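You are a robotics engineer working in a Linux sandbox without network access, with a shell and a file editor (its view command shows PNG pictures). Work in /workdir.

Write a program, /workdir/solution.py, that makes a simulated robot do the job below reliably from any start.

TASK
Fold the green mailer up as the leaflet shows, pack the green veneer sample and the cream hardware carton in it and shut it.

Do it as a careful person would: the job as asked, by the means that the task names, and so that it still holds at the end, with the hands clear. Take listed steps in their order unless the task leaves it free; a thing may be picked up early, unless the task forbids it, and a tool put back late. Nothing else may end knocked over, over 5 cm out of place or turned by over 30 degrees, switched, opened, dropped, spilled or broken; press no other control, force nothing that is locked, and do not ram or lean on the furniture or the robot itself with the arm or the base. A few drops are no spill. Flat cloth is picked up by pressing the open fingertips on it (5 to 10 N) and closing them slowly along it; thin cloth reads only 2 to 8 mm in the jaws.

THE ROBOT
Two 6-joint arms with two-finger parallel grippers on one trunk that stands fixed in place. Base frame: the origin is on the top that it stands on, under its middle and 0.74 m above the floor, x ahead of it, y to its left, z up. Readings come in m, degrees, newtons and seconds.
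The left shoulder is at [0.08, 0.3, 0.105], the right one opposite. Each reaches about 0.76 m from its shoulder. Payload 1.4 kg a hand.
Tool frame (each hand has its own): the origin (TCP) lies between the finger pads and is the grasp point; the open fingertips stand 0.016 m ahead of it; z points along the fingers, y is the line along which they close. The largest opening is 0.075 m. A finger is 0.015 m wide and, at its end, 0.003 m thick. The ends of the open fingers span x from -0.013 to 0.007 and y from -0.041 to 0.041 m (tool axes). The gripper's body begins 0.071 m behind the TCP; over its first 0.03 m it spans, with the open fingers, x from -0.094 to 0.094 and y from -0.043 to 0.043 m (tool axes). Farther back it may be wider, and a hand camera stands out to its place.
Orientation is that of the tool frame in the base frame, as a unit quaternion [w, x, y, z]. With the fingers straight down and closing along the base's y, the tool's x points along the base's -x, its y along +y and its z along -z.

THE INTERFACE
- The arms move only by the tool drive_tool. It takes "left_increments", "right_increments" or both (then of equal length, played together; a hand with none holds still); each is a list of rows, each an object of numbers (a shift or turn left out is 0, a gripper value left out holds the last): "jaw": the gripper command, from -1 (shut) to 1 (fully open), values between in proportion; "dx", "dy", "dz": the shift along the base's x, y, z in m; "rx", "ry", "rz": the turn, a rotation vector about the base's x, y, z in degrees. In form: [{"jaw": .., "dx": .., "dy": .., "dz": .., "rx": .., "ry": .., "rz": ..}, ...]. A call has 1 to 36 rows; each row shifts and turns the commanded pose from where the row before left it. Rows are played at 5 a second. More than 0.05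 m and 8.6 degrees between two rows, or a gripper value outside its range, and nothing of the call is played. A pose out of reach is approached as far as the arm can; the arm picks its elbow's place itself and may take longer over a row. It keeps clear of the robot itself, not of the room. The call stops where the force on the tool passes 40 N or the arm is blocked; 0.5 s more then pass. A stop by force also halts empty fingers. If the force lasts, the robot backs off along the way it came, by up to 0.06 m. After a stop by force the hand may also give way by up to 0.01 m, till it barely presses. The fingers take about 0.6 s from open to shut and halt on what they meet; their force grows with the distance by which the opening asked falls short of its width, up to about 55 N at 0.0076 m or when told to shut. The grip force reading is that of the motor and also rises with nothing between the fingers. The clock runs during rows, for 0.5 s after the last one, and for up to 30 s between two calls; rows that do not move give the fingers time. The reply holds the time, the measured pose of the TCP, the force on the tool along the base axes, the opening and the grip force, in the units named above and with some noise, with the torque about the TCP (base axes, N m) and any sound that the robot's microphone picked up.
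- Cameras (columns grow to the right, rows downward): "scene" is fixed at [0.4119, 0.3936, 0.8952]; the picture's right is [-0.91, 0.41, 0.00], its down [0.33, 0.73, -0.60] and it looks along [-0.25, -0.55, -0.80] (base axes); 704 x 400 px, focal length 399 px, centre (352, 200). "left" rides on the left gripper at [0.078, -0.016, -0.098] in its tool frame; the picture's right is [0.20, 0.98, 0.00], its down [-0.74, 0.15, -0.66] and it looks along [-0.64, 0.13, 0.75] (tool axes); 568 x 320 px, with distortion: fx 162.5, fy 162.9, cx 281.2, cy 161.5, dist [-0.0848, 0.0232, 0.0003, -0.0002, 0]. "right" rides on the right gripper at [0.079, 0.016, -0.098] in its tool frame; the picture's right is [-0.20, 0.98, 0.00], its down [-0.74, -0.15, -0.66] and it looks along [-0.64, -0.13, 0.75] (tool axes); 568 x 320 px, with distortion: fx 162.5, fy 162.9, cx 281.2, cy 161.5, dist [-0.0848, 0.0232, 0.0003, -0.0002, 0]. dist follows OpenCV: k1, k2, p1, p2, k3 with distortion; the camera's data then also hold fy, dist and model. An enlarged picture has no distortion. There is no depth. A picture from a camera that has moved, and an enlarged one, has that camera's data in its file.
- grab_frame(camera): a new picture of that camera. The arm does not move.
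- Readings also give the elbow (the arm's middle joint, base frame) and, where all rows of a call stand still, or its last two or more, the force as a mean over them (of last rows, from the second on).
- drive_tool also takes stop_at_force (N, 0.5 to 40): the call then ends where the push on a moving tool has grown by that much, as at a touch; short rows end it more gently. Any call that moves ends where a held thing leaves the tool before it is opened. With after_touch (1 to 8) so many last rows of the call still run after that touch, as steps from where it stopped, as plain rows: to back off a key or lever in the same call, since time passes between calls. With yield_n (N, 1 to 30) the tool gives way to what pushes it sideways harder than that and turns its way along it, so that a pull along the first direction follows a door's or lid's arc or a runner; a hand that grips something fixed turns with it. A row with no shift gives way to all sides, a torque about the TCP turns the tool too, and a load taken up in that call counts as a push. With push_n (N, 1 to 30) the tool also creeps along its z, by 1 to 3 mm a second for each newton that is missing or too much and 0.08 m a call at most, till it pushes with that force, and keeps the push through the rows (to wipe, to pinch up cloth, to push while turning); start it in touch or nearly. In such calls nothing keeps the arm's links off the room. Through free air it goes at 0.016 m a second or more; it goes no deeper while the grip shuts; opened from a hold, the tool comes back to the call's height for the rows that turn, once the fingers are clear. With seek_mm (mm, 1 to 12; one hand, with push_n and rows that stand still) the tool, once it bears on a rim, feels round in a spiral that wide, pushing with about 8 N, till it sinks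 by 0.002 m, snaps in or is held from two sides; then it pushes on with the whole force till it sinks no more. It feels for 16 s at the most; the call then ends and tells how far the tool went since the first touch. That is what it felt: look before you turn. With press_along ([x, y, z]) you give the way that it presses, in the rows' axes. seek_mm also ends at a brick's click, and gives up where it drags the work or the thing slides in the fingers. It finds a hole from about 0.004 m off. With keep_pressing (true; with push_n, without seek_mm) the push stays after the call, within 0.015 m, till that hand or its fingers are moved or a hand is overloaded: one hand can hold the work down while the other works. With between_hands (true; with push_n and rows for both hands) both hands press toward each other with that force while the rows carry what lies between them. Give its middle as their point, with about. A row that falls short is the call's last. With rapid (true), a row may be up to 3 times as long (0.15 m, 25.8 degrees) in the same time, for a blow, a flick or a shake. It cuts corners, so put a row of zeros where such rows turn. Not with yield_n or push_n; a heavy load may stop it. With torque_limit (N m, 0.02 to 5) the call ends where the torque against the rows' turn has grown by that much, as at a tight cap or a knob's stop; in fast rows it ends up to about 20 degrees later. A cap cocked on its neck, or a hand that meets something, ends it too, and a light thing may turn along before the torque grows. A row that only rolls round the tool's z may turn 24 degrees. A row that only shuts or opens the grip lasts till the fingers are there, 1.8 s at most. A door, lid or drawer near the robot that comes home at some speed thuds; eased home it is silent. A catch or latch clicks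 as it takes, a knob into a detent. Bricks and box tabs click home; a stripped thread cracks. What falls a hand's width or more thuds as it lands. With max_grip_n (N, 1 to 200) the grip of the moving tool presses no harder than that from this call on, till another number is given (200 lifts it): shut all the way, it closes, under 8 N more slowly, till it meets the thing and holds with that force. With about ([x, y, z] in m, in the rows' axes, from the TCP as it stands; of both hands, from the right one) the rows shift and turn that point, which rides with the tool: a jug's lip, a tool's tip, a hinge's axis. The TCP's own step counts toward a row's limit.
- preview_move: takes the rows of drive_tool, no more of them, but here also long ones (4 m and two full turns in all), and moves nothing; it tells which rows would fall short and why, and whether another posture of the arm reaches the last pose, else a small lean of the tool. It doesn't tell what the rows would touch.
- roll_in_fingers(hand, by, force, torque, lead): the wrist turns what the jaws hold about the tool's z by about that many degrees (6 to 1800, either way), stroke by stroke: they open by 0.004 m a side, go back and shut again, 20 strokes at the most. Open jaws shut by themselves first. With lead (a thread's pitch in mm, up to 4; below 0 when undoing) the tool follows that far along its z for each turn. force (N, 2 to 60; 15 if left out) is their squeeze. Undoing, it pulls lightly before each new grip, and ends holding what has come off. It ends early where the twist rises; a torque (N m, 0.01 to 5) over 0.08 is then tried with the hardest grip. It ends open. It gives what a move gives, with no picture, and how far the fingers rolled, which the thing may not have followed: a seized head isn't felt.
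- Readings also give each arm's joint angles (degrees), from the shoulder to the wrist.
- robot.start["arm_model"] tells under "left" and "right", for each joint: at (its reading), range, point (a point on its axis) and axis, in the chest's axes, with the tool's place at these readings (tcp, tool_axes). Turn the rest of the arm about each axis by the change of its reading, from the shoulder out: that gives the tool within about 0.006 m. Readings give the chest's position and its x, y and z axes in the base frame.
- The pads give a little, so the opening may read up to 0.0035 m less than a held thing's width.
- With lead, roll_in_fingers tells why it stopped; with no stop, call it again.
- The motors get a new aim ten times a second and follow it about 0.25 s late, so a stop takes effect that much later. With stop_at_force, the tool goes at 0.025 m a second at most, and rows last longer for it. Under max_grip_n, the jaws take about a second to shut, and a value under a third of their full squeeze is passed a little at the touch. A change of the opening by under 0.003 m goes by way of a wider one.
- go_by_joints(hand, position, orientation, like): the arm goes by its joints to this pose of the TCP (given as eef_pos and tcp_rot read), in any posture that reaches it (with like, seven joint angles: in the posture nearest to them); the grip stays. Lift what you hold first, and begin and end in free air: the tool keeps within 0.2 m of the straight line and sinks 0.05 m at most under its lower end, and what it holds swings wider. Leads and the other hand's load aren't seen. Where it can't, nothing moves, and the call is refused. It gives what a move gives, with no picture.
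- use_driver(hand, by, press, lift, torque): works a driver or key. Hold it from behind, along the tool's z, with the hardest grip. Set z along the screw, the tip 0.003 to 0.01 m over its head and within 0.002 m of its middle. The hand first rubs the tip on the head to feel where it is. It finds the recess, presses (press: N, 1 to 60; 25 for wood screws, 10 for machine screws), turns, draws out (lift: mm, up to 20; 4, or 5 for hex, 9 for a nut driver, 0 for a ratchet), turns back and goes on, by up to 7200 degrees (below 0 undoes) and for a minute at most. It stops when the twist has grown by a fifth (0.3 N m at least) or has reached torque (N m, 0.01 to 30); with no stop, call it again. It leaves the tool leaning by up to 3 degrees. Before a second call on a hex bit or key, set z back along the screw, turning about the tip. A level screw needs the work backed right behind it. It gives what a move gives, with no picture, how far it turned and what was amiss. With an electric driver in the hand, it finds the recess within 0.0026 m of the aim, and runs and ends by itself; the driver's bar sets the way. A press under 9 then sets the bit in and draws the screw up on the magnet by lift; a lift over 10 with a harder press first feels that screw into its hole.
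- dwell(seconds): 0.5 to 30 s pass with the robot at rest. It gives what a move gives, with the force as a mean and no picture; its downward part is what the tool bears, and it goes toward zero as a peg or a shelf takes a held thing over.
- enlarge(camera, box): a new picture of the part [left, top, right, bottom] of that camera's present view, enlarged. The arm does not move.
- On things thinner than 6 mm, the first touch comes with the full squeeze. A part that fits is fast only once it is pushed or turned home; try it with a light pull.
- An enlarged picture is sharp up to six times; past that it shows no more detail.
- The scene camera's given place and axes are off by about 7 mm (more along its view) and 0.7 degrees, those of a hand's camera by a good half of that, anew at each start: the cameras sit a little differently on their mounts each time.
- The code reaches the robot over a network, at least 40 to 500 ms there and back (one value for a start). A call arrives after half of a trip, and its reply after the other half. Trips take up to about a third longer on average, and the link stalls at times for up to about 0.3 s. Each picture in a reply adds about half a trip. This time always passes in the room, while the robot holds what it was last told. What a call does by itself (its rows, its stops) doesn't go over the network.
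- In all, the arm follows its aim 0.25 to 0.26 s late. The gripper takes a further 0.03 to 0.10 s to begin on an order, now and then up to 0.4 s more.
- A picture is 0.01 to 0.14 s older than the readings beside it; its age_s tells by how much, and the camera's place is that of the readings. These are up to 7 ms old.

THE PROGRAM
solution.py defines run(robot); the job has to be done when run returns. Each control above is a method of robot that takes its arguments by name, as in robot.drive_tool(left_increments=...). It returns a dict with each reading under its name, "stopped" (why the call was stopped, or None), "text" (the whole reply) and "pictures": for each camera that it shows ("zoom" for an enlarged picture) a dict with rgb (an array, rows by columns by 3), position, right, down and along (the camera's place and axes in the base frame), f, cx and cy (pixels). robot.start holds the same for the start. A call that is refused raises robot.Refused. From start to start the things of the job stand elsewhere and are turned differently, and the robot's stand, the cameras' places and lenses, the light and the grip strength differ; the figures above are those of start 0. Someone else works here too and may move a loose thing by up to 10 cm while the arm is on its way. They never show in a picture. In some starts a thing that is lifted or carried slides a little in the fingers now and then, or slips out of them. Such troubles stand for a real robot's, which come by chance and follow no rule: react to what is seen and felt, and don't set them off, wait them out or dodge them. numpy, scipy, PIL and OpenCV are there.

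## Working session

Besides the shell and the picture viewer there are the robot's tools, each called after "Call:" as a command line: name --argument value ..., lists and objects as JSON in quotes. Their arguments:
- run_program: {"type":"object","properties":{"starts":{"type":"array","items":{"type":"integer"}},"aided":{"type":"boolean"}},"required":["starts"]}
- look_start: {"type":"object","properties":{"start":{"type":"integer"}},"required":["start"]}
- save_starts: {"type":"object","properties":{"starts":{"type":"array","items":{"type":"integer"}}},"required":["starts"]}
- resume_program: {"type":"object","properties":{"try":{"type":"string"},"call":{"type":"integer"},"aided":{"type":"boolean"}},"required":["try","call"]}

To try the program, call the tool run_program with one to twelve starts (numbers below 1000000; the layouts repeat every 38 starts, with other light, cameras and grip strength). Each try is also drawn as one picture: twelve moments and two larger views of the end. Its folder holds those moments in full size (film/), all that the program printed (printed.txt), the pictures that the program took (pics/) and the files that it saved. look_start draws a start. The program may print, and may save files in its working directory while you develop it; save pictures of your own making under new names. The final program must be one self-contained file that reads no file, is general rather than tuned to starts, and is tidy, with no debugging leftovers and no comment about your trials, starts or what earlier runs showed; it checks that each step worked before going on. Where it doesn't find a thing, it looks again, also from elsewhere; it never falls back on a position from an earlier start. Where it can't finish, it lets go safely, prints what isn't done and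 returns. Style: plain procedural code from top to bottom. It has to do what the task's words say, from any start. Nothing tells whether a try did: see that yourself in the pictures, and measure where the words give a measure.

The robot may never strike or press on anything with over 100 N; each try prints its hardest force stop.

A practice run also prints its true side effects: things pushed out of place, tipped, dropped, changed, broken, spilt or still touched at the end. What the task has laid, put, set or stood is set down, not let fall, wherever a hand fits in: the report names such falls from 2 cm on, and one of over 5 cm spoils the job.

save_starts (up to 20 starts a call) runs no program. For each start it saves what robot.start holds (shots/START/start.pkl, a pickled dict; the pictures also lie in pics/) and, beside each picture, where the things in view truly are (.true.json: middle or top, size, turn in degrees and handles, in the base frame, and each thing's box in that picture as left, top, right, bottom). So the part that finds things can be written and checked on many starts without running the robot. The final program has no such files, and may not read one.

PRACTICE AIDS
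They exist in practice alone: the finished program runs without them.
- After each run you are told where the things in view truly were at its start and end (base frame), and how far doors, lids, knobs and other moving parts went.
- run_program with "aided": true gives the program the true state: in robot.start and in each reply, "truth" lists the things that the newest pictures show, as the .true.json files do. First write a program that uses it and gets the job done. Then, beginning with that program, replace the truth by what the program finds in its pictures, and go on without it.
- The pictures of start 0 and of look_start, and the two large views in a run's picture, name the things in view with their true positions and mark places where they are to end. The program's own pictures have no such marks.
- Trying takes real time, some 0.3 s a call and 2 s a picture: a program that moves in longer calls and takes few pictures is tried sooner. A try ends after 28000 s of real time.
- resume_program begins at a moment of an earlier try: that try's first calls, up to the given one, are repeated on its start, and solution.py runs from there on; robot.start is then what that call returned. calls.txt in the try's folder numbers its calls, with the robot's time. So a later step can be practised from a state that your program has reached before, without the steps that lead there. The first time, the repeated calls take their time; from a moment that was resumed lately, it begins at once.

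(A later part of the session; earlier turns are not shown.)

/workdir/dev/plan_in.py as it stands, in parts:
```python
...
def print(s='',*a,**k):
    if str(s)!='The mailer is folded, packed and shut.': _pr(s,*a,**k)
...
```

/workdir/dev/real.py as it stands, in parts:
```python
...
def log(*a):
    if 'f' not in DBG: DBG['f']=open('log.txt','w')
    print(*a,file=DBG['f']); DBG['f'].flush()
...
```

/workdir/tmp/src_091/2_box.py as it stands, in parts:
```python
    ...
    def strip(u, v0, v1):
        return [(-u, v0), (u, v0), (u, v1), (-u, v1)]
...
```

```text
truly, at the end (base frame, m): green mailer right wall top middle [0.192, -0.094, 0.062], turned to 92.6 degrees (shut 90.0, open 0.0); green mailer right back ear middle [0.223, -0.105, 0.032], turned to 89.5 degrees (shut 90.0, open 0.0); green mailer right outer wall middle [0.191, -0.097, 0.032], turned to 89.6 degrees (shut 90.0, open 0.0); green mailer left wall top middle [0.26, 0.084, 0.063], turned to 88.5 degrees (shut 90.0, open 0.0); green mailer right inner wall middle [0.193, -0.09, 0.032], turned to 86.8 degrees (shut 90.0, open 0.0); green mailer right lid wing middle [0.2, -0.084, 0.038], turned to 98.3 degrees (shut 90.0, open 0.0); green mailer left outer wall middle [0.261, 0.087, 0.032], turned to 89.6 degrees (shut 90.0, open 0.0); green mailer left inner wall middle [0.258, 0.081, 0.033], turned to 90.8 degrees (shut 90.0, open 0.0); green mailer left lid wing middle [0.26, 0.072, 0.038], turned to 98.5 degrees (shut 90.0, open 0.0); green mailer back wall middle [0.28, -0.025, 0.032], turned to 87.8 degrees (shut 90.0, open 0.0); green mailer lid middle [0.23, -0.006, 0.06], turned to 94.6 degrees (shut 90.0, open 0.0)
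truly, parts that move: green mailer front wall turns from 90 (shut) to 0 (open) degrees: 0 at the start, 0 to 91.3 on the way, 91.1 at the end; green mailer left front ear turns from 90 (shut) to 0 (open) degrees: -0 at the start, -0 to 91.7 on the way, 89.5 at the end; green mailer right front ear turns from 90 (shut) to 0 (open) degrees: -0 at the start, -1.3 to 90.3 on the way, 89.5 at the end; green mailer left outer wall turns from 90 (shut) to 0 (open) degrees: -0 at the start, -0 to 90.7 on the way, 89.6 at the end; green mailer left wall top turns from 90 (shut) to 0 (open) degrees: 0 at the start, -0.1 to 93.1 on the way, 88.5 at the end; green mailer left inner wall turns from 90 (shut) to 0 (open) degrees: 0 at the start, -0.1 to 105.7 on the way, 90.8 at the end; green mailer right outer wall turns from 90 (shut) to 0 (open) degrees: -0 at the start, -0 to 90.3 on the way, 89.6 at the end; green mailer back wall turns from 90 (shut) to 0 (open) degrees: -0 at the start, -0.1 to 91.3 on the way, 87.8 at the end
The mailer is folded, packed and shut.

start 45: the program ran to its end; ended at 813 s after 357 calls; force stops 0; side effects: none; picture: runs/091_start45/film.png
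truly, at the start (base frame, m): green mailer middle [0.165, -0.179, 0.002], turned -14.0 degrees; green veneer sample middle [0.0, 0.168, 0.008], turned -25.0 degrees; green mailer inside top [0.166, -0.175, 0.003], turned -14.0 degrees; cream hardware carton middle [0.455, -0.31, 0.009], turned 107.0 degrees; green mailer right inner wall middle [0.355, -0.228, 0.002], turned to 0.0 degrees (shut 90.0, open 0.0); green mailer right wall top middle [0.323, -0.219, 0.002], turned to 0.0 degrees (shut 90.0, open 0.0); green mailer right outer wall middle [0.29, -0.211, 0.002], turned to -0.0 degrees (shut 90.0, open 0.0); green mailer right front ear middle [0.26, -0.292, 0.002], turned to -0.0 degrees (shut 90.0, open 0.0); green mailer tuck flap middle [0.228, 0.067, 0.002], turned to -0.0 degrees (shut 90.0, open 0.0); green mailer right back ear middle [0.303, -0.126, 0.002], turned to 0.0 degrees (shut 90.0, open 0.0); leaflet middle [0.522, -0.041, 0.133], turned -49.0 degrees; green mailer front wall middle [0.144, -0.263, 0.002], turned to 0.0 degrees (shut 90.0, open 0.0); green mailer right lid wing middle [0.314, -0.038, 0.002], turned to 0.0 degrees (shut 90.0, open 0.0); green mailer lid middle [0.208, -0.012, 0.002], turned to -0.0 degrees (shut 90.0, open 0.0); green mailer back wall middle [0.187, -0.095, 0.002], turned to -0.0 degrees (shut 90.0, open 0.0); green mailer left lid wing middle [0.102, 0.016, 0.002], turned to 0.0 degrees (shut 90.0, open 0.0)
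truly, at the end (base frame, m): green mailer middle [0.365, -0.255, 0.002], turned -125.0 degrees; green veneer sample middle [0.0, 0.168, 0.008], turned -25.0 degrees; green mailer inside top [0.368, -0.257, 0.003], turned -125.0 degrees; cream hardware carton middle [0.646, -0.327, 0.009], turned 179.0 degrees; green mailer right inner wall middle [0.277, -0.38, 0.082], turned to 1.1 degrees (shut 90.0, open 0.0); green mailer right wall top middle [0.287, -0.366, 0.054], turned to 1.4 degrees (shut 90.0, open 0.0); green mailer right front ear middle [0.261, -0.307, 0.039], turned to 72.7 degrees (shut 90.0, open 0.0); green mailer right outer wall middle [0.298, -0.35, 0.027], turned to 55.0 degrees (shut 90.0, open 0.0); green mailer right back ear middle [0.356, -0.378, 0.038], turned to 63.8 degrees (shut 90.0, open 0.0); green mailer right lid wing middle [0.42, -0.426, 0.079], turned to 0.2 degrees (shut 90.0, open 0.0); green mailer front wall middle [0.304, -0.212, 0.026], turned to 53.7 degrees (shut 90.0, open 0.0); green mailer lid middle [0.482, -0.336, 0.079], turned to 0.8 degrees (shut 90.0, open 0.0); green mailer back wall middle [0.43, -0.3, 0.022], turned to 41.3 degrees (shut 90.0, open 0.0); green mailer tuck flap middle [0.532, -0.371, 0.134], turned to 0.9 degrees (shut 90.0, open 0.0); green mailer left front ear middle [0.379, -0.14, 0.039], turned to 72.9 degrees (shut 90.0, open 0.0); green mailer left back ear middle [0.478, -0.204, 0.037], turned to 62.1 degrees (shut 90.0, open 0.0)
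truly, parts that move: green mailer right inner wall turns from 90 (shut) to 0 (open) degrees: 0 at the start, -0.3 to 10.1 on the way, 1.1 at the end; green mailer right wall top turns from 90 (shut) to 0 (open) degrees: 0 at the start, -0.5 to 11 on the way, 1.4 at the end; green mailer right outer wall turns from 90 (shut) to 0 (open) degrees: -0 at the start, -0 to 55 on the way, 55 at the end; green mailer right front ear turns from 90 (shut) to 0 (open) degrees: -0 at the start, -0.1 to 72.7 on the way, 72.7 at the end; green mailer tuck flap turns from 90 (shut) to 0 (open) degrees: -0 at the start, -0 to 1.1 on the way, 0.9 at the end; green mailer right back ear turns from 90 (shut) to 0 (open) degrees: 0 at the start, 0 to 63.8 on the way, 63.8 at the end; green mailer front wall turns from 90 (shut) to 0 (open) degrees: 0 at the start, 0 to 90.4 on the way, 53.7 at the end; green mailer right lid wing turns from 90 (shut) to 0 (open) degrees: 0 at the start, 0 to 0.2 on the way, 0.2 at the end
Put aside: no hand can grip the veneer sample.
Put aside: no hand can grip the veneer sample.
Put aside: no hand can grip the veneer sample.
Put aside: no hand can grip the veneer sample.
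Roll first wall: there is no place where both hands reach the mailer.
Roll first wall: there is no place where both hands reach the mailer.
Roll first wall: there is no place where both hands reach the mailer.
Roll first wall: there is no place where both hands reach the mailer.
Roll first wall: there is no place where both hands reach the mailer.
Stopped because the outer+ panel is not folded: the mailer is not folded up or packed or shut.

start 63: the program ran to its end; ended at 1526 s after 747 calls; force stops 2, the hardest at 40 N; side effects: none; picture: runs/091_start63/film.png
truly, at the start (base frame, m): green mailer middle [0.24, 0.27, 0.002], turned -146.0 degrees; green veneer sample middle [0.583, 0.35, 0.008], turned -120.0 degrees; green mailer inside top [0.242, 0.266, 0.003], turned -146.0 degrees; cream hardware carton middle [0.071, -0.1, 0.009], turned 74.0 degrees; green mailer left front ear middle [0.292, 0.407, 0.002], turned to -0.0 degrees (shut 90.0, open 0.0); leaflet middle [0.47, -0.04, 0.133], turned -135.0 degrees; green mailer front wall middle [0.192, 0.342, 0.002], turned to 0.0 degrees (shut 90.0, open 0.0); green mailer left wall top middle [0.376, 0.36, 0.002], turned to -0.0 degrees (shut 90.0, open 0.0); green mailer left outer wall middle [0.347, 0.341, 0.002], turned to -0.0 degrees (shut 90.0, open 0.0); green mailer left inner wall middle [0.403, 0.378, 0.002], turned to -0.0 degrees (shut 90.0, open 0.0); green mailer tuck flap middle [0.38, 0.058, 0.002], turned to -0.0 degrees (shut 90.0, open 0.0); green mailer right lid wing middle [0.244, 0.065, 0.002], turned to 0.0 degrees (shut 90.0, open 0.0); green mailer left back ear middle [0.387, 0.264, 0.002], turned to 0.0 degrees (shut 90.0, open 0.0);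 green mailer lid middle [0.335, 0.126, 0.002], turned to 0.0 degrees (shut 90.0, open 0.0); green mailer right back ear middle [0.187, 0.132, 0.002], turned to -0.0 degrees (shut 90.0, open 0.0); green mailer right outer wall middle [0.132, 0.198, 0.002], turned to -0.0 degrees (shut 90.0, open 0.0)
truly, at the end (base frame, m): green mailer left wall top middle [0.25, 0.118, 0.063], turned to 86.7 degrees (shut 90.0, open 0.0); green mailer right wall top middle [0.166, -0.053, 0.063], turned to 84.4 degrees (shut 90.0, open 0.0); green mailer left outer wall middle [0.251, 0.121, 0.032], turned to 89.5 degrees (shut 90.0, open 0.0); green mailer left inner wall middle [0.248, 0.114, 0.033], turned to 92.6 degrees (shut 90.0, open 0.0); green mailer left lid wing middle [0.248, 0.106, 0.038], turned to 98.1 degrees (shut 90.0, open 0.0); green mailer right outer wall middle [0.165, -0.056, 0.032], turned to 89.6 degrees (shut 90.0, open 0.0); green mailer right inner wall middle [0.168, -0.05, 0.033], turned to 94.9 degrees (shut 90.0, open 0.0); leaflet middle [0.472, -0.044, 0.133], turned -136.0 degrees; green mailer lid middle [0.211, 0.031, 0.06], turned to 93.8 degrees (shut 90.0, open 0.0); green mailer back wall middle [0.26, 0.007, 0.032], turned to 88.6 degrees (shut 90.0, open 0.0); green mailer front wall middle [0.158, 0.057, 0.032], turned to 90.5 degrees (shut 90.0, open 0.0); green mailer tuck flap middle [0.161, 0.055, 0.031], turned to 85.5 degrees (shut 90.0, open 0.0)
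truly, parts that move: green mailer left front ear turns from 90 (shut) to 0 (open) degrees: -0 at the start, -0.1 to 92.6 on the way, 89.5 at the end; green mailer front wall turns from 90 (shut) to 0 (open) degrees: 0 at the start, 0 to 91.3 on the way, 90.5 at the end; green mailer left wall top turns from 90 (shut) to 0 (open) degrees: -0 at the start, -0.1 to 98.1 on the way, 86.7 at the end; green mailer left outer wall turns from 90 (shut) to 0 (open) degrees: -0 at the start, -0 to 90.6 on the way, 89.5 at the end; green mailer left inner wall turns from 90 (shut) to 0 (open) degrees: -0 at the start, -0 to 108.2 on the way, 92.6 at the end; green mailer tuck flap turns from 90 (shut) to 0 (open) degrees: -0 at the start, -1.4 to 115.8 on the way, 85.5 at the end; green mailer right lid wing turns from 90 (shut) to 0 (open) degrees: 0 at the start, -1.9 to 172 on the way, 99.1 at the end; green mailer left back ear turns from 90 (shut) to 0 (open) degrees: 0 at the start, 0 to 93.5 on the way, 89.5 at the end
Put aside: the load has slipped out of the jaws.
Raise front wall: a move was cut short.
Raise front wall: a move was cut short.
The mailer is folded, packed and shut.

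start 21: the program ran to its end; ended at 1218 s after 538 calls; force stops 0; side effects: none; picture: runs/091_start21/film.png
truly, at the start (base frame, m): green mailer middle [0.234, 0.199, 0.002], turned 106.0 degrees; green veneer sample middle [0.158, -0.056, 0.008], turned -103.0 degrees; green mailer inside top [0.231, 0.198, 0.003], turned 106.0 degrees; cream hardware carton middle [0.043, 0.47, 0.009], turned -25.0 degrees; green mailer front wall middle [0.318, 0.224, 0.002], turned to 0.0 degrees (shut 90.0, open 0.0); green mailer right front ear middle [0.283, 0.338, 0.002], turned to -0.0 degrees (shut 90.0, open 0.0); green mailer left front ear middle [0.351, 0.108, 0.002], turned to -0.0 degrees (shut 90.0, open 0.0); green mailer right outer wall middle [0.198, 0.323, 0.002], turned to -0.0 degrees (shut 90.0, open 0.0); green mailer right wall top middle [0.188, 0.355, 0.002], turned to 0.0 degrees (shut 90.0, open 0.0); green mailer right inner wall middle [0.179, 0.387, 0.002], turned to 0.0 degrees (shut 90.0, open 0.0); green mailer left outer wall middle [0.271, 0.075, 0.002], turned to -0.0 degrees (shut 90.0, open 0.0); green mailer back wall middle [0.151, 0.174, 0.002], turned to -0.0 degrees (shut 90.0, open 0.0); green mailer right back ear middle [0.118, 0.29, 0.002], turned to 0.0 degrees (shut 90.0, open 0.0); green mailer left wall top middle [0.281, 0.043, 0.002], turned to 0.0 degrees (shut 90.0, open 0.0); green mailer left inner wall middle [0.29, 0.011, 0.002], turned to 0.0 degrees (shut 90.0, open 0.0); green mailer left back ear middle [0.186, 0.06, 0.002], turned to 0.0 degrees (shut 90.0, open 0.0)
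truly, at the end (base frame, m): green mailer middle [0.268, 0.063, 0.002], turned -82.0 degrees; green veneer sample middle [0.269, 0.053, 0.011], turned -82.0 degrees; green mailer inside top [0.272, 0.063, 0.003], turned -82.0 degrees; cream hardware carton middle [0.267, 0.055, 0.028], turned 99.0 degrees; green mailer left wall top middle [0.254, 0.157, 0.062], turned to 92.5 degrees (shut 90.0, open 0.0); green mailer left outer wall middle [0.254, 0.16, 0.032], turned to 89.6 degrees (shut 90.0, open 0.0); green mailer left front ear middle [0.224, 0.152, 0.03], turned to 89.5 degrees (shut 90.0, open 0.0); green mailer left inner wall middle [0.255, 0.153, 0.032], turned to 86.8 degrees (shut 90.0, open 0.0); green mailer left lid wing middle [0.259, 0.146, 0.038], turned to 98.1 degrees (shut 90.0, open 0.0); green mailer lid middle [0.271, 0.063, 0.06], turned to 93.6 degrees (shut 90.0, open 0.0); green mailer front wall middle [0.213, 0.055, 0.032], turned to 91.1 degrees (shut 90.0, open 0.0); green mailer tuck flap middle [0.216, 0.055, 0.031], turned to 85.8 degrees (shut 90.0, open 0.0); green mailer back wall middle [0.325, 0.071, 0.032], turned to 88.8 degrees (shut 90.0, open 0.0); leaflet middle [-0.164, 0.254, 0.133], turned 91.0 degrees
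truly, parts that move: green mailer front wall turns from 90 (shut) to 0 (open) degrees: 0 at the start, 0 to 91.3 on the way, 91.1 at the end; green mailer right front ear turns from 90 (shut) to 0 (open) degrees: -0 at the start, -0 to 93.8 on the way, 89.5 at the end; green mailer left front ear turns from 90 (shut) to 0 (open) degrees: -0 at the start, -0.2 to 89.8 on the way, 89.5 at the end; green mailer right outer wall turns from 90 (shut) to 0 (open) degrees: -0 at the start, -0 to 90.7 on the way, 89.6 at the end; green mailer right wall top turns from 90 (shut) to 0 (open) degrees: 0 at the start, -0.1 to 98 on the way, 91.8 at the end; green mailer right inner wall turns from 90 (shut) to 0 (open) degrees: 0 at the start, 0 to 108.2 on the way, 87.5 at the end; green mailer left outer wall turns from 90 (shut) to 0 (open) degrees: -0 at the start, -0 to 90.2 on the way, 89.6 at the end; green mailer back wall turns from 90 (shut) to 0 (open) degrees: -0 at the start, -0 to 91.3 on the way, 88.8 at the end
The mailer is folded, packed and shut.

start 6: the program ran to its end; ended at 983 s after 412 calls; force stops 0; side effects: none; picture: runs/091_start6/film.png
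truly, at the start (base frame, m): green mailer middle [0.275, -0.36, 0.002], turned -12.0 degrees; green veneer sample middle [0.165, 0.16, 0.008], turned -63.0 degrees; green mailer inside top [0.276, -0.356, 0.003], turned -12.0 degrees; cream hardware carton middle [0.555, -0.418, 0.009], turned 20.0 degrees; green mailer front wall middle [0.257, -0.445, 0.002], turned to 0.0 degrees (shut 90.0, open 0.0); green mailer left front ear middle [0.14, -0.418, 0.002], turned to -0.0 degrees (shut 90.0, open 0.0); green mailer right front ear middle [0.374, -0.469, 0.002], turned to -0.0 degrees (shut 90.0, open 0.0); green mailer left outer wall middle [0.149, -0.333, 0.002], turned to -0.0 degrees (shut 90.0, open 0.0); green mailer left wall top middle [0.116, -0.325, 0.002], turned to 0.0 degrees (shut 90.0, open 0.0); green mailer right outer wall middle [0.401, -0.388, 0.002], turned to -0.0 degrees (shut 90.0, open 0.0); green mailer left inner wall middle [0.084, -0.318, 0.002], turned to 0.0 degrees (shut 90.0, open 0.0); green mailer right wall top middle [0.434, -0.395, 0.002], turned to 0.0 degrees (shut 90.0, open 0.0); green mailer right inner wall middle [0.467, -0.402, 0.002], turned to 0.0 degrees (shut 90.0, open 0.0); green mailer back wall middle [0.294, -0.275, 0.002], turned to -0.0 degrees (shut 90.0, open 0.0); green mailer tuck flap middle [0.329, -0.112, 0.002], turned to -0.0 degrees (shut 90.0, open 0.0); green mailer left back ear middle [0.176, -0.251, 0.002], turned to 0.0 degrees (shut 90.0, open 0.0)
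truly, at the end (base frame, m): green mailer middle [0.39, -0.234, 0.002], turned -132.0 degrees; green veneer sample middle [0.268, 0.302, 0.008], turned -45.0 degrees; green mailer inside top [0.393, -0.237, 0.003], turned -132.0 degrees; cream hardware carton middle [0.63, -0.354, 0.009], turned 2.0 degrees; green mailer right inner wall middle [0.29, -0.345, 0.085], turned to 1.2 degrees (shut 90.0, open 0.0); green mailer right wall top middle [0.301, -0.332, 0.056], turned to 1.4 degrees (shut 90.0, open 0.0); green mailer right outer wall middle [0.313, -0.319, 0.028], turned to 58.1 degrees (shut 90.0, open 0.0); green mailer right front ear middle [0.284, -0.271, 0.04], turned to 82.1 degrees (shut 90.0, open 0.0); green mailer right back ear middle [0.368, -0.354, 0.038], turned to 70.5 degrees (shut 90.0, open 0.0); green mailer right lid wing middle [0.425, -0.414, 0.076], turned to 0.2 degrees (shut 90.0, open 0.0); green mailer front wall middle [0.335, -0.184, 0.026], turned to 53.8 degrees (shut 90.0, open 0.0); green mailer lid middle [0.498, -0.332, 0.075], turned to -0.8 degrees (shut 90.0, open 0.0); green mailer back wall middle [0.449, -0.288, 0.021], turned to 40.0 degrees (shut 90.0, open 0.0); green mailer tuck flap middle [0.545, -0.375, 0.127], turned to 0.6 degrees (shut 90.0, open 0.0); green mailer left front ear middle [0.417, -0.124, 0.04], turned to 79.1 degrees (shut 90.0, open 0.0); green mailer left back ear middle [0.508, -0.2, 0.038], turned to 67.8 degrees (shut 90.0, open 0.0)
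truly, parts that move: green mailer front wall turns from 90 (shut) to 0 (open) degrees: 0 at the start, 0 to 89.9 on the way, 53.8 at the end; green mailer left front ear turns from 90 (shut) to 0 (open) degrees: -0 at the start, -6.1 to 79.2 on the way, 79.1 at the end; green mailer right front ear turns from 90 (shut) to 0 (open) degrees: -0 at the start, -0.1 to 82.2 on the way, 82.1 at the end; green mailer left outer wall turns from 90 (shut) to 0 (open) degrees: -0 at the start, -0.3 to 57 on the way, 55.7 at the end; green mailer left wall top turns from 90 (shut) to 0 (open) degrees: 0 at the start, 0 to 9.4 on the way, 1.2 at the end; green mailer right outer wall turns from 90 (shut) to 0 (open) degrees: -0 at the start, -0 to 58.2 on the way, 58.1 at the end; green mailer left inner wall turns from 90 (shut) to 0 (open) degrees: 0 at the start, 0 to 8.6 on the way, 1.1 at the end; green mailer right wall top turns from 90 (shut) to 0 (open) degrees: 0 at the start, -0.2 to 9.1 on the way, 1.4 at the end
Roll first wall: there is no place where both hands reach the mailer.
Roll first wall: there is no place where both hands reach the mailer.
Roll first wall: there is no place where both hands reach the mailer.
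Roll first wall: there is no place where both hands reach the mailer.
Roll first wall: there is no place where both hands reach the mailer.
Stopped because the outer+ panel is not folded: the mailer is not folded up or packed or shut.

start 15: the program ran to its end; ended at 916 s after 399 calls; force stops 0; side effects: none; picture: runs/091_start15/film.png
truly, at the start (base frame, m): green mailer middle [0.238, -0.322, 0.002], turned -41.0 degrees; green veneer sample middle [0.117, -0.025, 0.008], turned 31.0 degrees; cream hardware carton middle [0.532, -0.378, 0.009], turned 154.0 degrees; green mailer right back ear middle [0.385, -0.336, 0.002], turned to 0.0 degrees (shut 90.0, open 0.0); green mailer right lid wing middle [0.434, -0.263, 0.002], turned to 0.0 degrees (shut 90.0, open 0.0); green mailer back wall middle [0.295, -0.256, 0.002], turned to -0.0 degrees (shut 90.0, open 0.0); green mailer lid middle [0.35, -0.192, 0.002], turned to -0.0 degrees (shut 90.0, open 0.0); green mailer right outer wall middle [0.336, -0.407, 0.002], turned to -0.0 degrees (shut 90.0, open 0.0); green mailer right wall top middle [0.361, -0.429, 0.002], turned to 0.0 degrees (shut 90.0, open 0.0); green mailer right inner wall middle [0.387, -0.45, 0.002], turned to 0.0 degrees (shut 90.0, open 0.0); green mailer tuck flap middle [0.404, -0.13, 0.002], turned to -0.0 degrees (shut 90.0, open 0.0); green mailer right front ear middle [0.273, -0.466, 0.002], turned to -0.0 degrees (shut 90.0, open 0.0); green mailer left lid wing middle [0.268, -0.12, 0.002], turned to 0.0 degrees (shut 90.0, open 0.0); green mailer left back ear middle [0.203, -0.179, 0.002], turned to 0.0 degrees (shut 90.0, open 0.0); green mailer front wall middle [0.181, -0.388, 0.002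], turned to 0.0 degrees (shut 90.0, open 0.0); green mailer left outer wall middle [0.14, -0.238, 0.002], turned to -0.0 degrees (shut 90.0, open 0.0)
truly, at the end (base frame, m): green mailer middle [0.306, -0.182, 0.002], turned -107.0 degrees; green veneer sample middle [0.207, 0.306, 0.008], turned -89.0 degrees; green mailer inside top [0.31, -0.183, 0.003], turned -107.0 degrees; cream hardware carton middle [0.636, -0.357, 0.009], turned -180.0 degrees; green mailer right inner wall middle [0.262, -0.325, 0.084], turned to 1.2 degrees (shut 90.0, open 0.0); green mailer right wall top middle [0.267, -0.309, 0.056], turned to 1.3 degrees (shut 90.0, open 0.0); green mailer right outer wall middle [0.272, -0.291, 0.027], turned to 57.0 degrees (shut 90.0, open 0.0); green mailer right front ear middle [0.23, -0.262, 0.039], turned to 79.9 degrees (shut 90.0, open 0.0); green mailer right back ear middle [0.336, -0.3, 0.038], turned to 68.5 degrees (shut 90.0, open 0.0); green mailer right lid wing middle [0.412, -0.329, 0.078], turned to 0.2 degrees (shut 90.0, open 0.0); green mailer front wall middle [0.238, -0.16, 0.028], turned to 60.3 degrees (shut 90.0, open 0.0); green mailer lid middle [0.444, -0.224, 0.078], turned to -0.6 degrees (shut 90.0, open 0.0); green mailer back wall middle [0.382, -0.205, 0.022], turned to 41.4 degrees (shut 90.0, open 0.0); green mailer tuck flap middle [0.503, -0.243, 0.131], turned to 0.8 degrees (shut 90.0, open 0.0); green mailer left inner wall middle [0.353, -0.034, 0.081], turned to 1.0 degrees (shut 90.0, open 0.0); green mailer left front ear middle [0.289, -0.071, 0.039], turned to 76.7 degrees (shut 90.0, open 0.0)
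truly, parts that move: green mailer right back ear turns from 90 (shut) to 0 (open) degrees: 0 at the start, 0 to 68.6 on the way, 68.5 at the end; green mailer right lid wing turns from 90 (shut) to 0 (open) degrees: 0 at the start, 0 to 0.3 on the way, 0.2 at the end; green mailer back wall turns from 90 (shut) to 0 (open) degrees: -0 at the start, -0.1 to 62.5 on the way, 41.4 at the end; green mailer lid turns from 90 (shut) to 0 (open) degrees: -0 at the start, -0.7 to 13.1 on the way, -0.6 at the end; green mailer right outer wall turns from 90 (shut) to 0 (open) degrees: -0 at the start, -0 to 57.5 on the way, 57 at the end; green mailer right wall top turns from 90 (shut) to 0 (open) degrees: 0 at the start, -0.3 to 9.7 on the way, 1.3 at the end; green mailer right inner wall turns from 90 (shut) to 0 (open) degrees: 0 at the start, -0.1 to 8.8 on the way, 1.2 at the end; green mailer tuck flap turns from 90 (shut) to 0 (open) degrees: -0 at the start, -0 to 1 on the way, 0.8 at the end
Roll first wall: the left arm cannot reach a pose.
Roll first wall: the left arm cannot reach a pose.
Roll first wall: the left arm cannot reach a pose.
Roll first wall: the left arm cannot reach a pose.
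Roll first wall: the left arm cannot reach a pose.
Stopped because the outer+ panel is not folded: the mailer is not folded up or packed or shut.

start 27: the program ran to its end; ended at 1223 s after 555 calls; force stops 1, the hardest at 40 N; side effects: none; picture: runs/091_start27/film.png
truly, at the start (base frame, m): green mailer middle [0.234, -0.292, 0.002], turned -37.0 degrees; green veneer sample middle [0.132, 0.125, 0.008], turned -51.0 degrees; green mailer inside top [0.236, -0.289, 0.003], turned -37.0 degrees; cream hardware carton middle [0.58, -0.474, 0.009], turned -55.0 degrees; green mailer right front ear middle [0.277, -0.433, 0.002], turned to -0.0 degrees (shut 90.0, open 0.0); green mailer front wall middle [0.181, -0.361, 0.002], turned to 0.0 degrees (shut 90.0, open 0.0); green mailer right wall top middle [0.363, -0.391, 0.002], turned to 0.0 degrees (shut 90.0, open 0.0); green mailer right inner wall middle [0.39, -0.411, 0.002], turned to 0.0 degrees (shut 90.0, open 0.0); green mailer right outer wall middle [0.336, -0.37, 0.002], turned to -0.0 degrees (shut 90.0, open 0.0); leaflet middle [0.508, -0.013, 0.133], turned -42.0 degrees; green mailer left lid wing middle [0.251, -0.088, 0.002], turned to 0.0 degrees (shut 90.0, open 0.0); green mailer tuck flap middle [0.387, -0.09, 0.002], turned to -0.0 degrees (shut 90.0, open 0.0); green mailer left front ear middle [0.086, -0.288, 0.002], turned to -0.0 degrees (shut 90.0, open 0.0); green mailer right back ear middle [0.381, -0.297, 0.002], turned to 0.0 degrees (shut 90.0, open 0.0); green mailer lid middle [0.338, -0.155, 0.002], turned to -0.0 degrees (shut 90.0, open 0.0); green mailer left back ear middle [0.19, -0.152, 0.002], turned to 0.0 degrees (shut 90.0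, open 0.0)
truly, at the end (base frame, m): green mailer middle [0.257, -0.105, 0.002], turned -89.0 degrees; green veneer sample middle [0.171, 0.399, 0.008], turned -90.0 degrees; green mailer inside top [0.261, -0.105, 0.003], turned -89.0 degrees; cream hardware carton middle [0.629, -0.271, 0.009], turned -1.0 degrees; green mailer right lid wing middle [0.328, -0.214, 0.117], turned to 0.1 degrees (shut 90.0, open 0.0); green mailer right wall top middle [0.258, -0.2, 0.063], turned to 87.8 degrees (shut 90.0, open 0.0); green mailer right outer wall middle [0.258, -0.204, 0.032], turned to 89.5 degrees (shut 90.0, open 0.0); green mailer right back ear middle [0.292, -0.2, 0.033], turned to 89.4 degrees (shut 90.0, open 0.0); green mailer left lid wing middle [0.326, 0.005, 0.117], turned to -1.8 degrees (shut 90.0, open 0.0); green mailer tuck flap middle [0.336, -0.104, 0.198], turned to 0.4 degrees (shut 90.0, open 0.0); green mailer lid middle [0.327, -0.104, 0.117], turned to -0.8 degrees (shut 90.0, open 0.0); green mailer left wall top middle [0.256, -0.01, 0.063], turned to 84.5 degrees (shut 90.0, open 0.0); green mailer front wall middle [0.199, -0.106, 0.032], turned to 87.8 degrees (shut 90.0, open 0.0); green mailer left outer wall middle [0.256, -0.007, 0.032], turned to 89.5 degrees (shut 90.0, open 0.0); green mailer back wall middle [0.317, -0.104, 0.032], turned to 83.8 degrees (shut 90.0, open 0.0); green mailer left inner wall middle [0.256, -0.014, 0.033], turned to 94.8 degrees (shut 90.0, open 0.0)
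truly, parts that move: green mailer right front ear turns from 90 (shut) to 0 (open) degrees: -0 at the start, -0.1 to 109.2 on the way, 89.5 at the end; green mailer front wall turns from 90 (shut) to 0 (open) degrees: 0 at the start, 0 to 90.1 on the way, 87.8 at the end; green mailer right wall top turns from 90 (shut) to 0 (open) degrees: 0 at the start, -0.1 to 98.2 on the way, 87.8 at the end; green mailer right inner wall turns from 90 (shut) to 0 (open) degrees: 0 at the start, 0 to 108.9 on the way, 91.5 at the end; green mailer right outer wall turns from 90 (shut) to 0 (open) degrees: -0 at the start, -0 to 92.3 on the way, 89.5 at the end; green mailer left lid wing turns from 90 (shut) to 0 (open) degrees: 0 at the start, -1.9 to 25.4 on the way, -1.8 at the end; green mailer tuck flap turns from 90 (shut) to 0 (open) degrees: -0 at the start, -0 to 0.6 on the way, 0.4 at the end; green mailer left front ear turns from 90 (shut) to 0 (open) degrees: -0 at the start, -5.4 to 89.5 on the way, 89.5 at the end
Raise front wall: a move was cut short.
Put in: the veneer sample is not in the jaws.
Put in: no hand can grip the veneer sample.
Put in: no hand can grip the veneer sample.
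Put in: no hand can grip the veneer sample.
Put in: no hand can grip the veneer sample.
Put in: no hand can grip the veneer sample.
Put in: no hand can grip the veneer sample.
Stopped because the veneer sample is not packed: the mailer is not packed or shut.

start 36: the program ran to its end; ended at 1246 s after 571 calls; force stops 1, the hardest at 40 N; side effects: none; picture: runs/091_start36/film.png
truly, at the start (base frame, m): green mailer middle [0.282, -0.205, 0.002], turned 69.0 degrees; green veneer sample middle [0.109, -0.647, 0.008], turned 31.0 degrees; green mailer inside top [0.279, -0.203, 0.003], turned 69.0 degrees; cream hardware carton middle [0.173, 0.097, 0.009], turned 154.0 degrees; green mailer front wall middle [0.363, -0.236, 0.002], turned to 0.0 degrees (shut 90.0, open 0.0); green mailer left front ear middle [0.319, -0.347, 0.002], turned to -0.0 degrees (shut 90.0, open 0.0); green mailer left outer wall middle [0.235, -0.325, 0.002], turned to -0.0 degrees (shut 90.0, open 0.0); green mailer right front ear middle [0.406, -0.124, 0.002], turned to -0.0 degrees (shut 90.0, open 0.0); green mailer left wall top middle [0.223, -0.356, 0.002], turned to 0.0 degrees (shut 90.0, open 0.0); green mailer left inner wall middle [0.211, -0.387, 0.002], turned to 0.0 degrees (shut 90.0, open 0.0); green mailer right outer wall middle [0.329, -0.084, 0.002], turned to -0.0 degrees (shut 90.0, open 0.0); green mailer back wall middle [0.201, -0.173, 0.002], turned to -0.0 degrees (shut 90.0, open 0.0); green mailer left back ear middle [0.159, -0.285, 0.002], turned to 0.0 degrees (shut 90.0, open 0.0); green mailer right wall top middle [0.341, -0.053, 0.002], turned to 0.0 degrees (shut 90.0, open 0.0); green mailer right inner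 wall middle [0.354, -0.022, 0.002], turned to 0.0 degrees (shut 90.0, open 0.0); green mailer right back ear middle [0.246, -0.062, 0.002], turned to 0.0 degrees (shut 90.0, open 0.0)
truly, at the end (base frame, m): green mailer right wall top middle [0.28, -0.132, 0.062], turned to 92.0 degrees (shut 90.0, open 0.0); green mailer right outer wall middle [0.279, -0.135, 0.032], turned to 89.6 degrees (shut 90.0, open 0.0); green mailer right inner wall middle [0.281, -0.128, 0.032], turned to 87.4 degrees (shut 90.0, open 0.0); green mailer right lid wing middle [0.285, -0.122, 0.038], turned to 98.3 degrees (shut 90.0, open 0.0); green mailer left wall top middle [0.33, 0.052, 0.062], turned to 93.0 degrees (shut 90.0, open 0.0); green mailer lid middle [0.307, -0.041, 0.06], turned to 92.7 degrees (shut 90.0, open 0.0); green mailer left outer wall middle [0.33, 0.055, 0.032], turned to 89.6 degrees (shut 90.0, open 0.0); green mailer left inner wall middle [0.329, 0.048, 0.032], turned to 86.4 degrees (shut 90.0, open 0.0); green mailer left lid wing middle [0.329, 0.04, 0.038], turned to 98.5 degrees (shut 90.0, open 0.0); green mailer back wall middle [0.359, -0.055, 0.032], turned to 89.7 degrees (shut 90.0, open 0.0); green mailer front wall middle [0.251, -0.025, 0.032], turned to 90.6 degrees (shut 90.0, open 0.0); green mailer tuck flap middle [0.254, -0.026, 0.031], turned to 86.8 degrees (shut 90.0, open 0.0); leaflet middle [-0.165, -0.195, 0.133], turned 90.0 degrees
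truly, parts that move: green mailer front wall turns from 90 (shut) to 0 (open) degrees: 0 at the start, 0 to 91.3 on the way, 90.6 at the end; green mailer left front ear turns from 90 (shut) to 0 (open) degrees: -0 at the start, -0.1 to 96.4 on the way, 89.5 at the end; green mailer left outer wall turns from 90 (shut) to 0 (open) degrees: -0 at the start, -0 to 91 on the way, 89.6 at the end; green mailer right front ear turns from 90 (shut) to 0 (open) degrees: -0 at the start, -0 to 89.5 on the way, 89.5 at the end; green mailer left wall top turns from 90 (shut) to 0 (open) degrees: 0 at the start, -0.1 to 98 on the way, 93 at the end; green mailer left inner wall turns from 90 (shut) to 0 (open) degrees: 0 at the start, -0.1 to 107.4 on the way, 86.4 at the end; green mailer right outer wall turns from 90 (shut) to 0 (open) degrees: -0 at the start, -0 to 89.9 on the way, 89.6 at the end; green mailer back wall turns from 90 (shut) to 0 (open) degrees: -0 at the start, -0.2 to 91.3 on the way, 89.7 at the end
Raise front wall: a move was cut short.
The mailer is folded, packed and shut.

start 10: the program ran to its end; ended at 942 s after 379 calls; force stops 1, the hardest at 40 N; side effects: none; picture: runs/091_start10/film.png
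truly, at the start (base frame, m): green mailer middle [0.251, -0.143, 0.002], turned 79.0 degrees; green veneer sample middle [0.121, -0.561, 0.008], turned -66.0 degrees; green mailer inside top [0.247, -0.142, 0.003], turned 79.0 degrees; cream hardware carton middle [0.072, 0.109, 0.009], turned 37.0 degrees; green mailer left front ear middle [0.312, -0.277, 0.002], turned to -0.0 degrees (shut 90.0, open 0.0); green mailer front wall middle [0.336, -0.159, 0.002], turned to 0.0 degrees (shut 90.0, open 0.0); green mailer left outer wall middle [0.226, -0.269, 0.002], turned to -0.0 degrees (shut 90.0, open 0.0); green mailer left wall top middle [0.22, -0.303, 0.002], turned to 0.0 degrees (shut 90.0, open 0.0); green mailer left inner wall middle [0.214, -0.335, 0.002], turned to 0.0 degrees (shut 90.0, open 0.0); green mailer right front ear middle [0.358, -0.041, 0.002], turned to -0.0 degrees (shut 90.0, open 0.0); green mailer left back ear middle [0.144, -0.244, 0.002], turned to 0.0 degrees (shut 90.0, open 0.0); green mailer right inner wall middle [0.288, 0.05, 0.002], turned to 0.0 degrees (shut 90.0, open 0.0); green mailer back wall middle [0.165, -0.126, 0.002], turned to -0.0 degrees (shut 90.0, open 0.0); green mailer right outer wall middle [0.276, -0.016, 0.002], turned to -0.0 degrees (shut 90.0, open 0.0); green mailer left lid wing middle [0.06, -0.217, 0.002], turned to 0.0 degrees (shut 90.0, open 0.0); green mailer lid middle [0.082, -0.11, 0.002], turned to -0.0 degrees (shut 90.0, open 0.0)
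truly, at the end (base frame, m): green mailer middle [0.199, 0.034, 0.002], turned -107.0 degrees; green veneer sample middle [0.121, -0.561, 0.008], turned -66.0 degrees; green mailer inside top [0.203, 0.033, 0.003], turned -107.0 degrees; cream hardware carton middle [0.318, 0.364, 0.009], turned 180.0 degrees; green mailer left lid wing middle [0.286, 0.121, 0.118], turned to -8.9 degrees (shut 90.0, open 0.0); green mailer left wall top middle [0.227, 0.125, 0.063], turned to 80.5 degrees (shut 90.0, open 0.0); green mailer right inner wall middle [0.149, -0.126, 0.07], turned to 0.7 degrees (shut 90.0, open 0.0); green mailer left outer wall middle [0.228, 0.128, 0.032], turned to 89.6 degrees (shut 90.0, open 0.0); green mailer right lid wing middle [0.218, -0.086, 0.118], turned to 0.2 degrees (shut 90.0, open 0.0); green mailer left inner wall middle [0.226, 0.121, 0.034], turned to 98.7 degrees (shut 90.0, open 0.0); green mailer right wall top middle [0.156, -0.104, 0.047], turned to 0.7 degrees (shut 90.0, open 0.0); green mailer right outer wall middle [0.163, -0.081, 0.023], turned to 44.4 degrees (shut 90.0, open 0.0); green mailer tuck flap middle [0.245, 0.02, 0.199], turned to 1.5 degrees (shut 90.0, open 0.0); green mailer right back ear middle [0.201, -0.068, 0.031], turned to 85.3 degrees (shut 90.0, open 0.0); green mailer lid middle [0.251, 0.018, 0.117], turned to 4.2 degrees (shut 90.0, open 0.0); green mailer front wall middle [0.142, 0.052, 0.032], turned to 83.1 degrees (shut 90.0, open 0.0)
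truly, parts that move: green mailer left front ear turns from 90 (shut) to 0 (open) degrees: -0 at the start, -0.1 to 104.8 on the way, 89.6 at the end; green mailer front wall turns from 90 (shut) to 0 (open) degrees: 0 at the start, 0 to 90.4 on the way, 83.1 at the end; green mailer left outer wall turns from 90 (shut) to 0 (open) degrees: -0 at the start, -0 to 92 on the way, 89.6 at the end; green mailer left wall top turns from 90 (shut) to 0 (open) degrees: 0 at the start, -0.1 to 98 on the way, 80.5 at the end; green mailer left inner wall turns from 90 (shut) to 0 (open) degrees: 0 at the start, -0.1 to 107.5 on the way, 98.7 at the end; green mailer right front ear turns from 90 (shut) to 0 (open) degrees: -0 at the start, -0.7 to 88.8 on the way, 81 at the end; green mailer left back ear turns from 90 (shut) to 0 (open) degrees: 0 at the start, 0 to 95.6 on the way, 89.5 at the end; green mailer right inner wall turns from 90 (shut) to 0 (open) degrees: 0 at the start, -0.1 to 9.2 on the way, 0.7 at the end
Roll first wall: a move was cut short.
Roll first wall: the mailer does not look as expected.
Roll first wall: the side flap does not bend.
Roll first wall: the mailer does not look as expected.
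Roll first wall: the mailer does not look as expected.
Stopped because the outer- panel is not folded: the mailer is not folded up or packed or shut.

start 18: the program ran to its end; ended at 1677 s after 657 calls; force stops 0; side effects: none; picture: runs/091_start18/film.png
truly, at the start (base frame, m): green mailer middle [0.223, -0.175, 0.002], turned 94.0 degrees; green veneer sample middle [0.074, -0.481, 0.008], turned 42.0 degrees; green mailer inside top [0.219, -0.175, 0.003], turned 94.0 degrees; cream hardware carton middle [0.038, 0.133, 0.009], turned -153.0 degrees; green mailer left front ear middle [0.316, -0.289, 0.002], turned to -0.0 degrees (shut 90.0, open 0.0); green mailer front wall middle [0.309, -0.169, 0.002], turned to 0.0 degrees (shut 90.0, open 0.0); green mailer left outer wall middle [0.231, -0.303, 0.002], turned to -0.0 degrees (shut 90.0, open 0.0); green mailer left wall top middle [0.233, -0.337, 0.002], turned to 0.0 degrees (shut 90.0, open 0.0); green mailer left inner wall middle [0.235, -0.37, 0.002], turned to 0.0 degrees (shut 90.0, open 0.0); green mailer left back ear middle [0.145, -0.3, 0.002], turned to 0.0 degrees (shut 90.0, open 0.0); green mailer right front ear middle [0.3, -0.05, 0.002], turned to -0.0 degrees (shut 90.0, open 0.0); green mailer back wall middle [0.136, -0.18, 0.002], turned to -0.0 degrees (shut 90.0, open 0.0); green mailer right outer wall middle [0.214, -0.046, 0.002], turned to -0.0 degrees (shut 90.0, open 0.0); green mailer right inner wall middle [0.21, 0.021, 0.002], turned to 0.0 degrees (shut 90.0, open 0.0); green mailer right wall top middle [0.212, -0.012, 0.002], turned to 0.0 degrees (shut 90.0, open 0.0); green mailer left lid wing middle [0.057, -0.295, 0.002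], turned to 0.0 degrees (shut 90.0, open 0.0)
truly, at the end (base frame, m): green mailer middle [0.209, 0.008, 0.002], turned -92.0 degrees; green veneer sample middle [0.21, 0.006, 0.011], turned -93.0 degrees; green mailer inside top [0.213, 0.008, 0.003], turned -92.0 degrees; cream hardware carton middle [0.209, 0.009, 0.028], turned -93.0 degrees; green mailer left wall top middle [0.213, 0.103, 0.062], turned to 93.1 degrees (shut 90.0, open 0.0); green mailer right wall top middle [0.205, -0.087, 0.062], turned to 92.8 degrees (shut 90.0, open 0.0); green mailer left outer wall middle [0.213, 0.107, 0.032], turned to 89.6 degrees (shut 90.0, open 0.0); green mailer left inner wall middle [0.213, 0.1, 0.032], turned to 86.3 degrees (shut 90.0, open 0.0); green mailer left back ear middle [0.246, 0.102, 0.032], turned to 89.5 degrees (shut 90.0, open 0.0); green mailer right outer wall middle [0.205, -0.09, 0.032], turned to 89.6 degrees (shut 90.0, open 0.0); green mailer left lid wing middle [0.217, 0.091, 0.038], turned to 99.8 degrees (shut 90.0, open 0.0); green mailer right inner wall middle [0.206, -0.083, 0.032], turned to 86.6 degrees (shut 90.0, open 0.0); green mailer right front ear middle [0.174, -0.086, 0.03], turned to 89.5 degrees (shut 90.0, open 0.0); green mailer right lid wing middle [0.21, -0.075, 0.038], turned to 99.8 degrees (shut 90.0, open 0.0); green mailer lid middle [0.213, 0.008, 0.06], turned to 94.7 degrees (shut 90.0, open 0.0)
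truly, parts that move: green mailer left front ear turns from 90 (shut) to 0 (open) degrees: -0 at the start, -0 to 98.7 on the way, 89.5 at the end; green mailer front wall turns from 90 (shut) to 0 (open) degrees: 0 at the start, 0 to 91.3 on the way, 91.1 at the end; green mailer left outer wall turns from 90 (shut) to 0 (open) degrees: -0 at the start, -0 to 91.4 on the way, 89.6 at the end; green mailer left wall top turns from 90 (shut) to 0 (open) degrees: 0 at the start, -0.1 to 98.2 on the way, 93.1 at the end; green mailer left inner wall turns from 90 (shut) to 0 (open) degrees: 0 at the start, -0.1 to 100.8 on the way, 86.3 at the end; green mailer left back ear turns from 90 (shut) to 0 (open) degrees: 0 at the start, 0 to 95.3 on the way, 89.5 at the end; green mailer right front ear turns from 90 (shut) to 0 (open) degrees: -0 at the start, -1.3 to 89.5 on the way, 89.5 at the end; green mailer back wall turns from 90 (shut) to 0 (open) degrees: -0 at the start, -0.1 to 91.3 on the way, 87.6 at the end
The mailer is folded, packed and shut.
```

```bash
cd /workdir && cat > tmp/w.py <<'E'
import re,sys,glob
for s in (16,63,18,21,28,36):
    L=open(f'/workdir/runs/091_start{s}/log.txt').read().split('\n'); on=0; out=[]; 
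    blocks=re.split(r'\n>#', '\n'.join(L))
    for b in blocks:
        if 'fold_wing' not in b.split('\n')[0]: continue
        ls=[re.sub(' +',' ',l) for l in b.split('\n')]
        mv=[l for l in ls if re.match(r' \.\d+ fo',l)]
        o=[]
        for i,l in enumerate(mv[1:]):
            m=re.search(r'\]w(\d+)(.*)',l)
            if m[2].strip(): o.append('%d:%s'%(i+1,m[2].strip().replace('=','')))
        print(s,ls[0].split()[0],ls[0][-1],re.search(r'[lr]\[.*',mv[0])[0],'|',' '.join(o))
E
python3 tmp/w.py; ./lt 91 10 | cut -c1-1500
```

```text
16 520 - r[-1 -6 -2]F[-2 0 12]w2  | 3:w-63 5:w-32 8:w-56 9:L7 w-84 11:L1 17:w-115 18:w-132 19:L7 w-172 24:L3 w-144 25:w-99
16 557 + l[-1 -2 0]F[-1 -1 11]w2  | 2:w+4 3:w+32 5:B90 w+13 8:w+26 9:L12 w+21 11:w+16 19:L5 24:L11
16 601 + l[-1 -2 0]F[-1 -1 11]w2  | 3:w+38 5:w+16 8:w+26 10:L11 11:w+19 19:L5 24:L10
16 631 + l[-1 -2 0]F[-1 -1 11]w2  | 3:w+40 5:w+19 8:w+27 9:L11 11:w+22 17:w+19 19:L4 24:L11
16 661 + l[-1 -2 0]F[ 0 -1 12]w2  | 3:w+43 5:w+20 8:w+30 9:L11 11:w+24 17:w+21 19:L5 24:L11
16 691 + l[-2 -3 0]F[-1 -1 11]w2  | 3:w+42 5:w+21 8:w+28 9:L11 11:w+24 19:L4 24:L10
63 541 - r[-7 1 2]F[-3 0 11]w2  | 2:w-8 3:w-30 5:B91 w-13 8:w-25 9:L14 w-18 11:tilt3 F91 L10 w-15 12:tilt3 13:tilt3 14:tilt3 15:tilt3 16:tilt3 17:tilt3 18:tilt3 19:F88 L6 24:L12
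63 581 - r[-6 0 1]F[-2 0 12]w2  | 3:w-38 5:w-17 8:w-29 9:L16 11:w-23 17:w-18 19:L6 24:L13
63 613 - r[-5 -1 2]F[ 0 0 12]w2  | 3:w-42 5:w-19 8:w-30 9:w-62 11:L4 w-71 17:w-109 18:L1 w-135 19:L4 w-172 24:w-142 25:B87 w-98
63 643 + l[ 4 -1 2]F[ 2 0 10]w2  | 2:w+8 3:w+49 5:w+23 8:w+42 9:w+70 11:w+76 17:w+115 18:L1 w+138 19:L5 w+172 24:w+140 25:w+99
18 461 - r[-1 0 0]F[ 1 -2 12]w2  | 2:w-15 3:w-55 5:w-26 8:w-46 9:w-73 11:L0 w-78 17:w-110 18:w-130 19:L5 w-172 24:L2 w-138 25:w-100
18 505 + l[ 0 0 -3]F[-1 0 10]w2  | 2:w+5 3:tilt2 w+39 4:tilt2 5:B91 w+18 8:w+29 9:L13 w+47 11:L10 w+40 17:L13 w+27 19:L5 24:L11 T-2
18 565 + l[-3 -2 -3]F[-1 -1 12]w2  | 3:w+54 5:w+27 8:w+44 9:w+71 11:L1 w+80 17:w+113 18:w+132 19:L5 T0 w+172 24:L2 w+144 25:B86 w+100
21 404 + l[ 2 3 -2]F[ 1 0 10]w2  | 3:F88 w+56 5:w+26 8:w+47 9:w+75 11:L-2 w+83 17:w+113 18:w+133 19:L4 w+172 24:L-0 w+142 25:w+99
21 440 - r[ 2 1 -2]F[-1 -1 11]w2  | 2:w-7 3:w-48 5:B91 w-22 8:w-37 9:tilt2 w-66 10:tilt2 11:w-81 17:w-121 18:L-3 w-140 19:L2 w-172 24:L-1 w-147 25:B88 w-98
28 384 - r[ 2 -1 0]F[-1 -1 11]w2  | 3:w-52 5:w-24 8:w-45 9:w-75 11:w-78 17:L-2 w-108 18:w-128 19:L5 w-172 24:L1 w-140 25:w-99
28 427 + l[-2 1 -1]F[ 2 -1 9]w2  | 2:w+6 3:w+42 5:w+19 6:B91 8:w+32 9:w+63 11:tilt2 w+76 12:tilt2 13:tilt2 14:tilt2 15:tilt2 16:tilt2 17:L-3 w+122 18:w+140 19:L3 w+172 24:L-1 w+147 25:B87 w+98
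36 430 - r[0 0 1]F[ 0 1 12]w2  | 3:w-50 5:B90 w-23 8:w-39 9:w-64 11:tilt2 w-72 12:tilt2 13:tilt2 14:tilt2 15:tilt2 16:tilt2 17:L-0 w-113 18:w-135 19:L3 w-172 24:L-0 w-144 25:w-99
36 474 + l[ 0 1 -1]F[ 1 -1 9]w2  | 2:w+5 3:w+42 5:w+18 8:w+32 9:w+60 11:w+71 17:w+109 18:w+134 19:L3 w+172 24:L-0 w+140 25:w+99
10: #48rafrwa #61rafrwa #67rafrwa #73rafrwa #120rabawa #135ovbawa #151foeaf- #164foeab- #170foeaf+ #187foeab+ #193raflo+ #209raflo- #230rofiwao- ! 274 stopped in row 4 (right hand): the force on the tool p E#276 A MOVE WAS CUT SHORT #286rofiwao- l#293 l 0.25 l#296 l 0.24 l#299 l 0.27 E#299 THE MAILER DOES NOT LOOK AS EXPECTED #308rofiwao- E#316 THE SIDE FLAP DOES NOT BEND #326rofiwao- l#333 l 0.26 l#336 l 0.28 l#339 l 0.23 E#339 THE MAILER DOES NOT LOOK AS EXPECTED #348rofiwao- l#355 l 0.33 ! 356 heard: click, click l#358 l 0.27 l#361 l 0.30 E#361 THE MAILER DOES NOT LOOK AS EXPECTED E#370 THE OUTER- PANEL IS NOT FOLDED END#379 t942 real1622 
```

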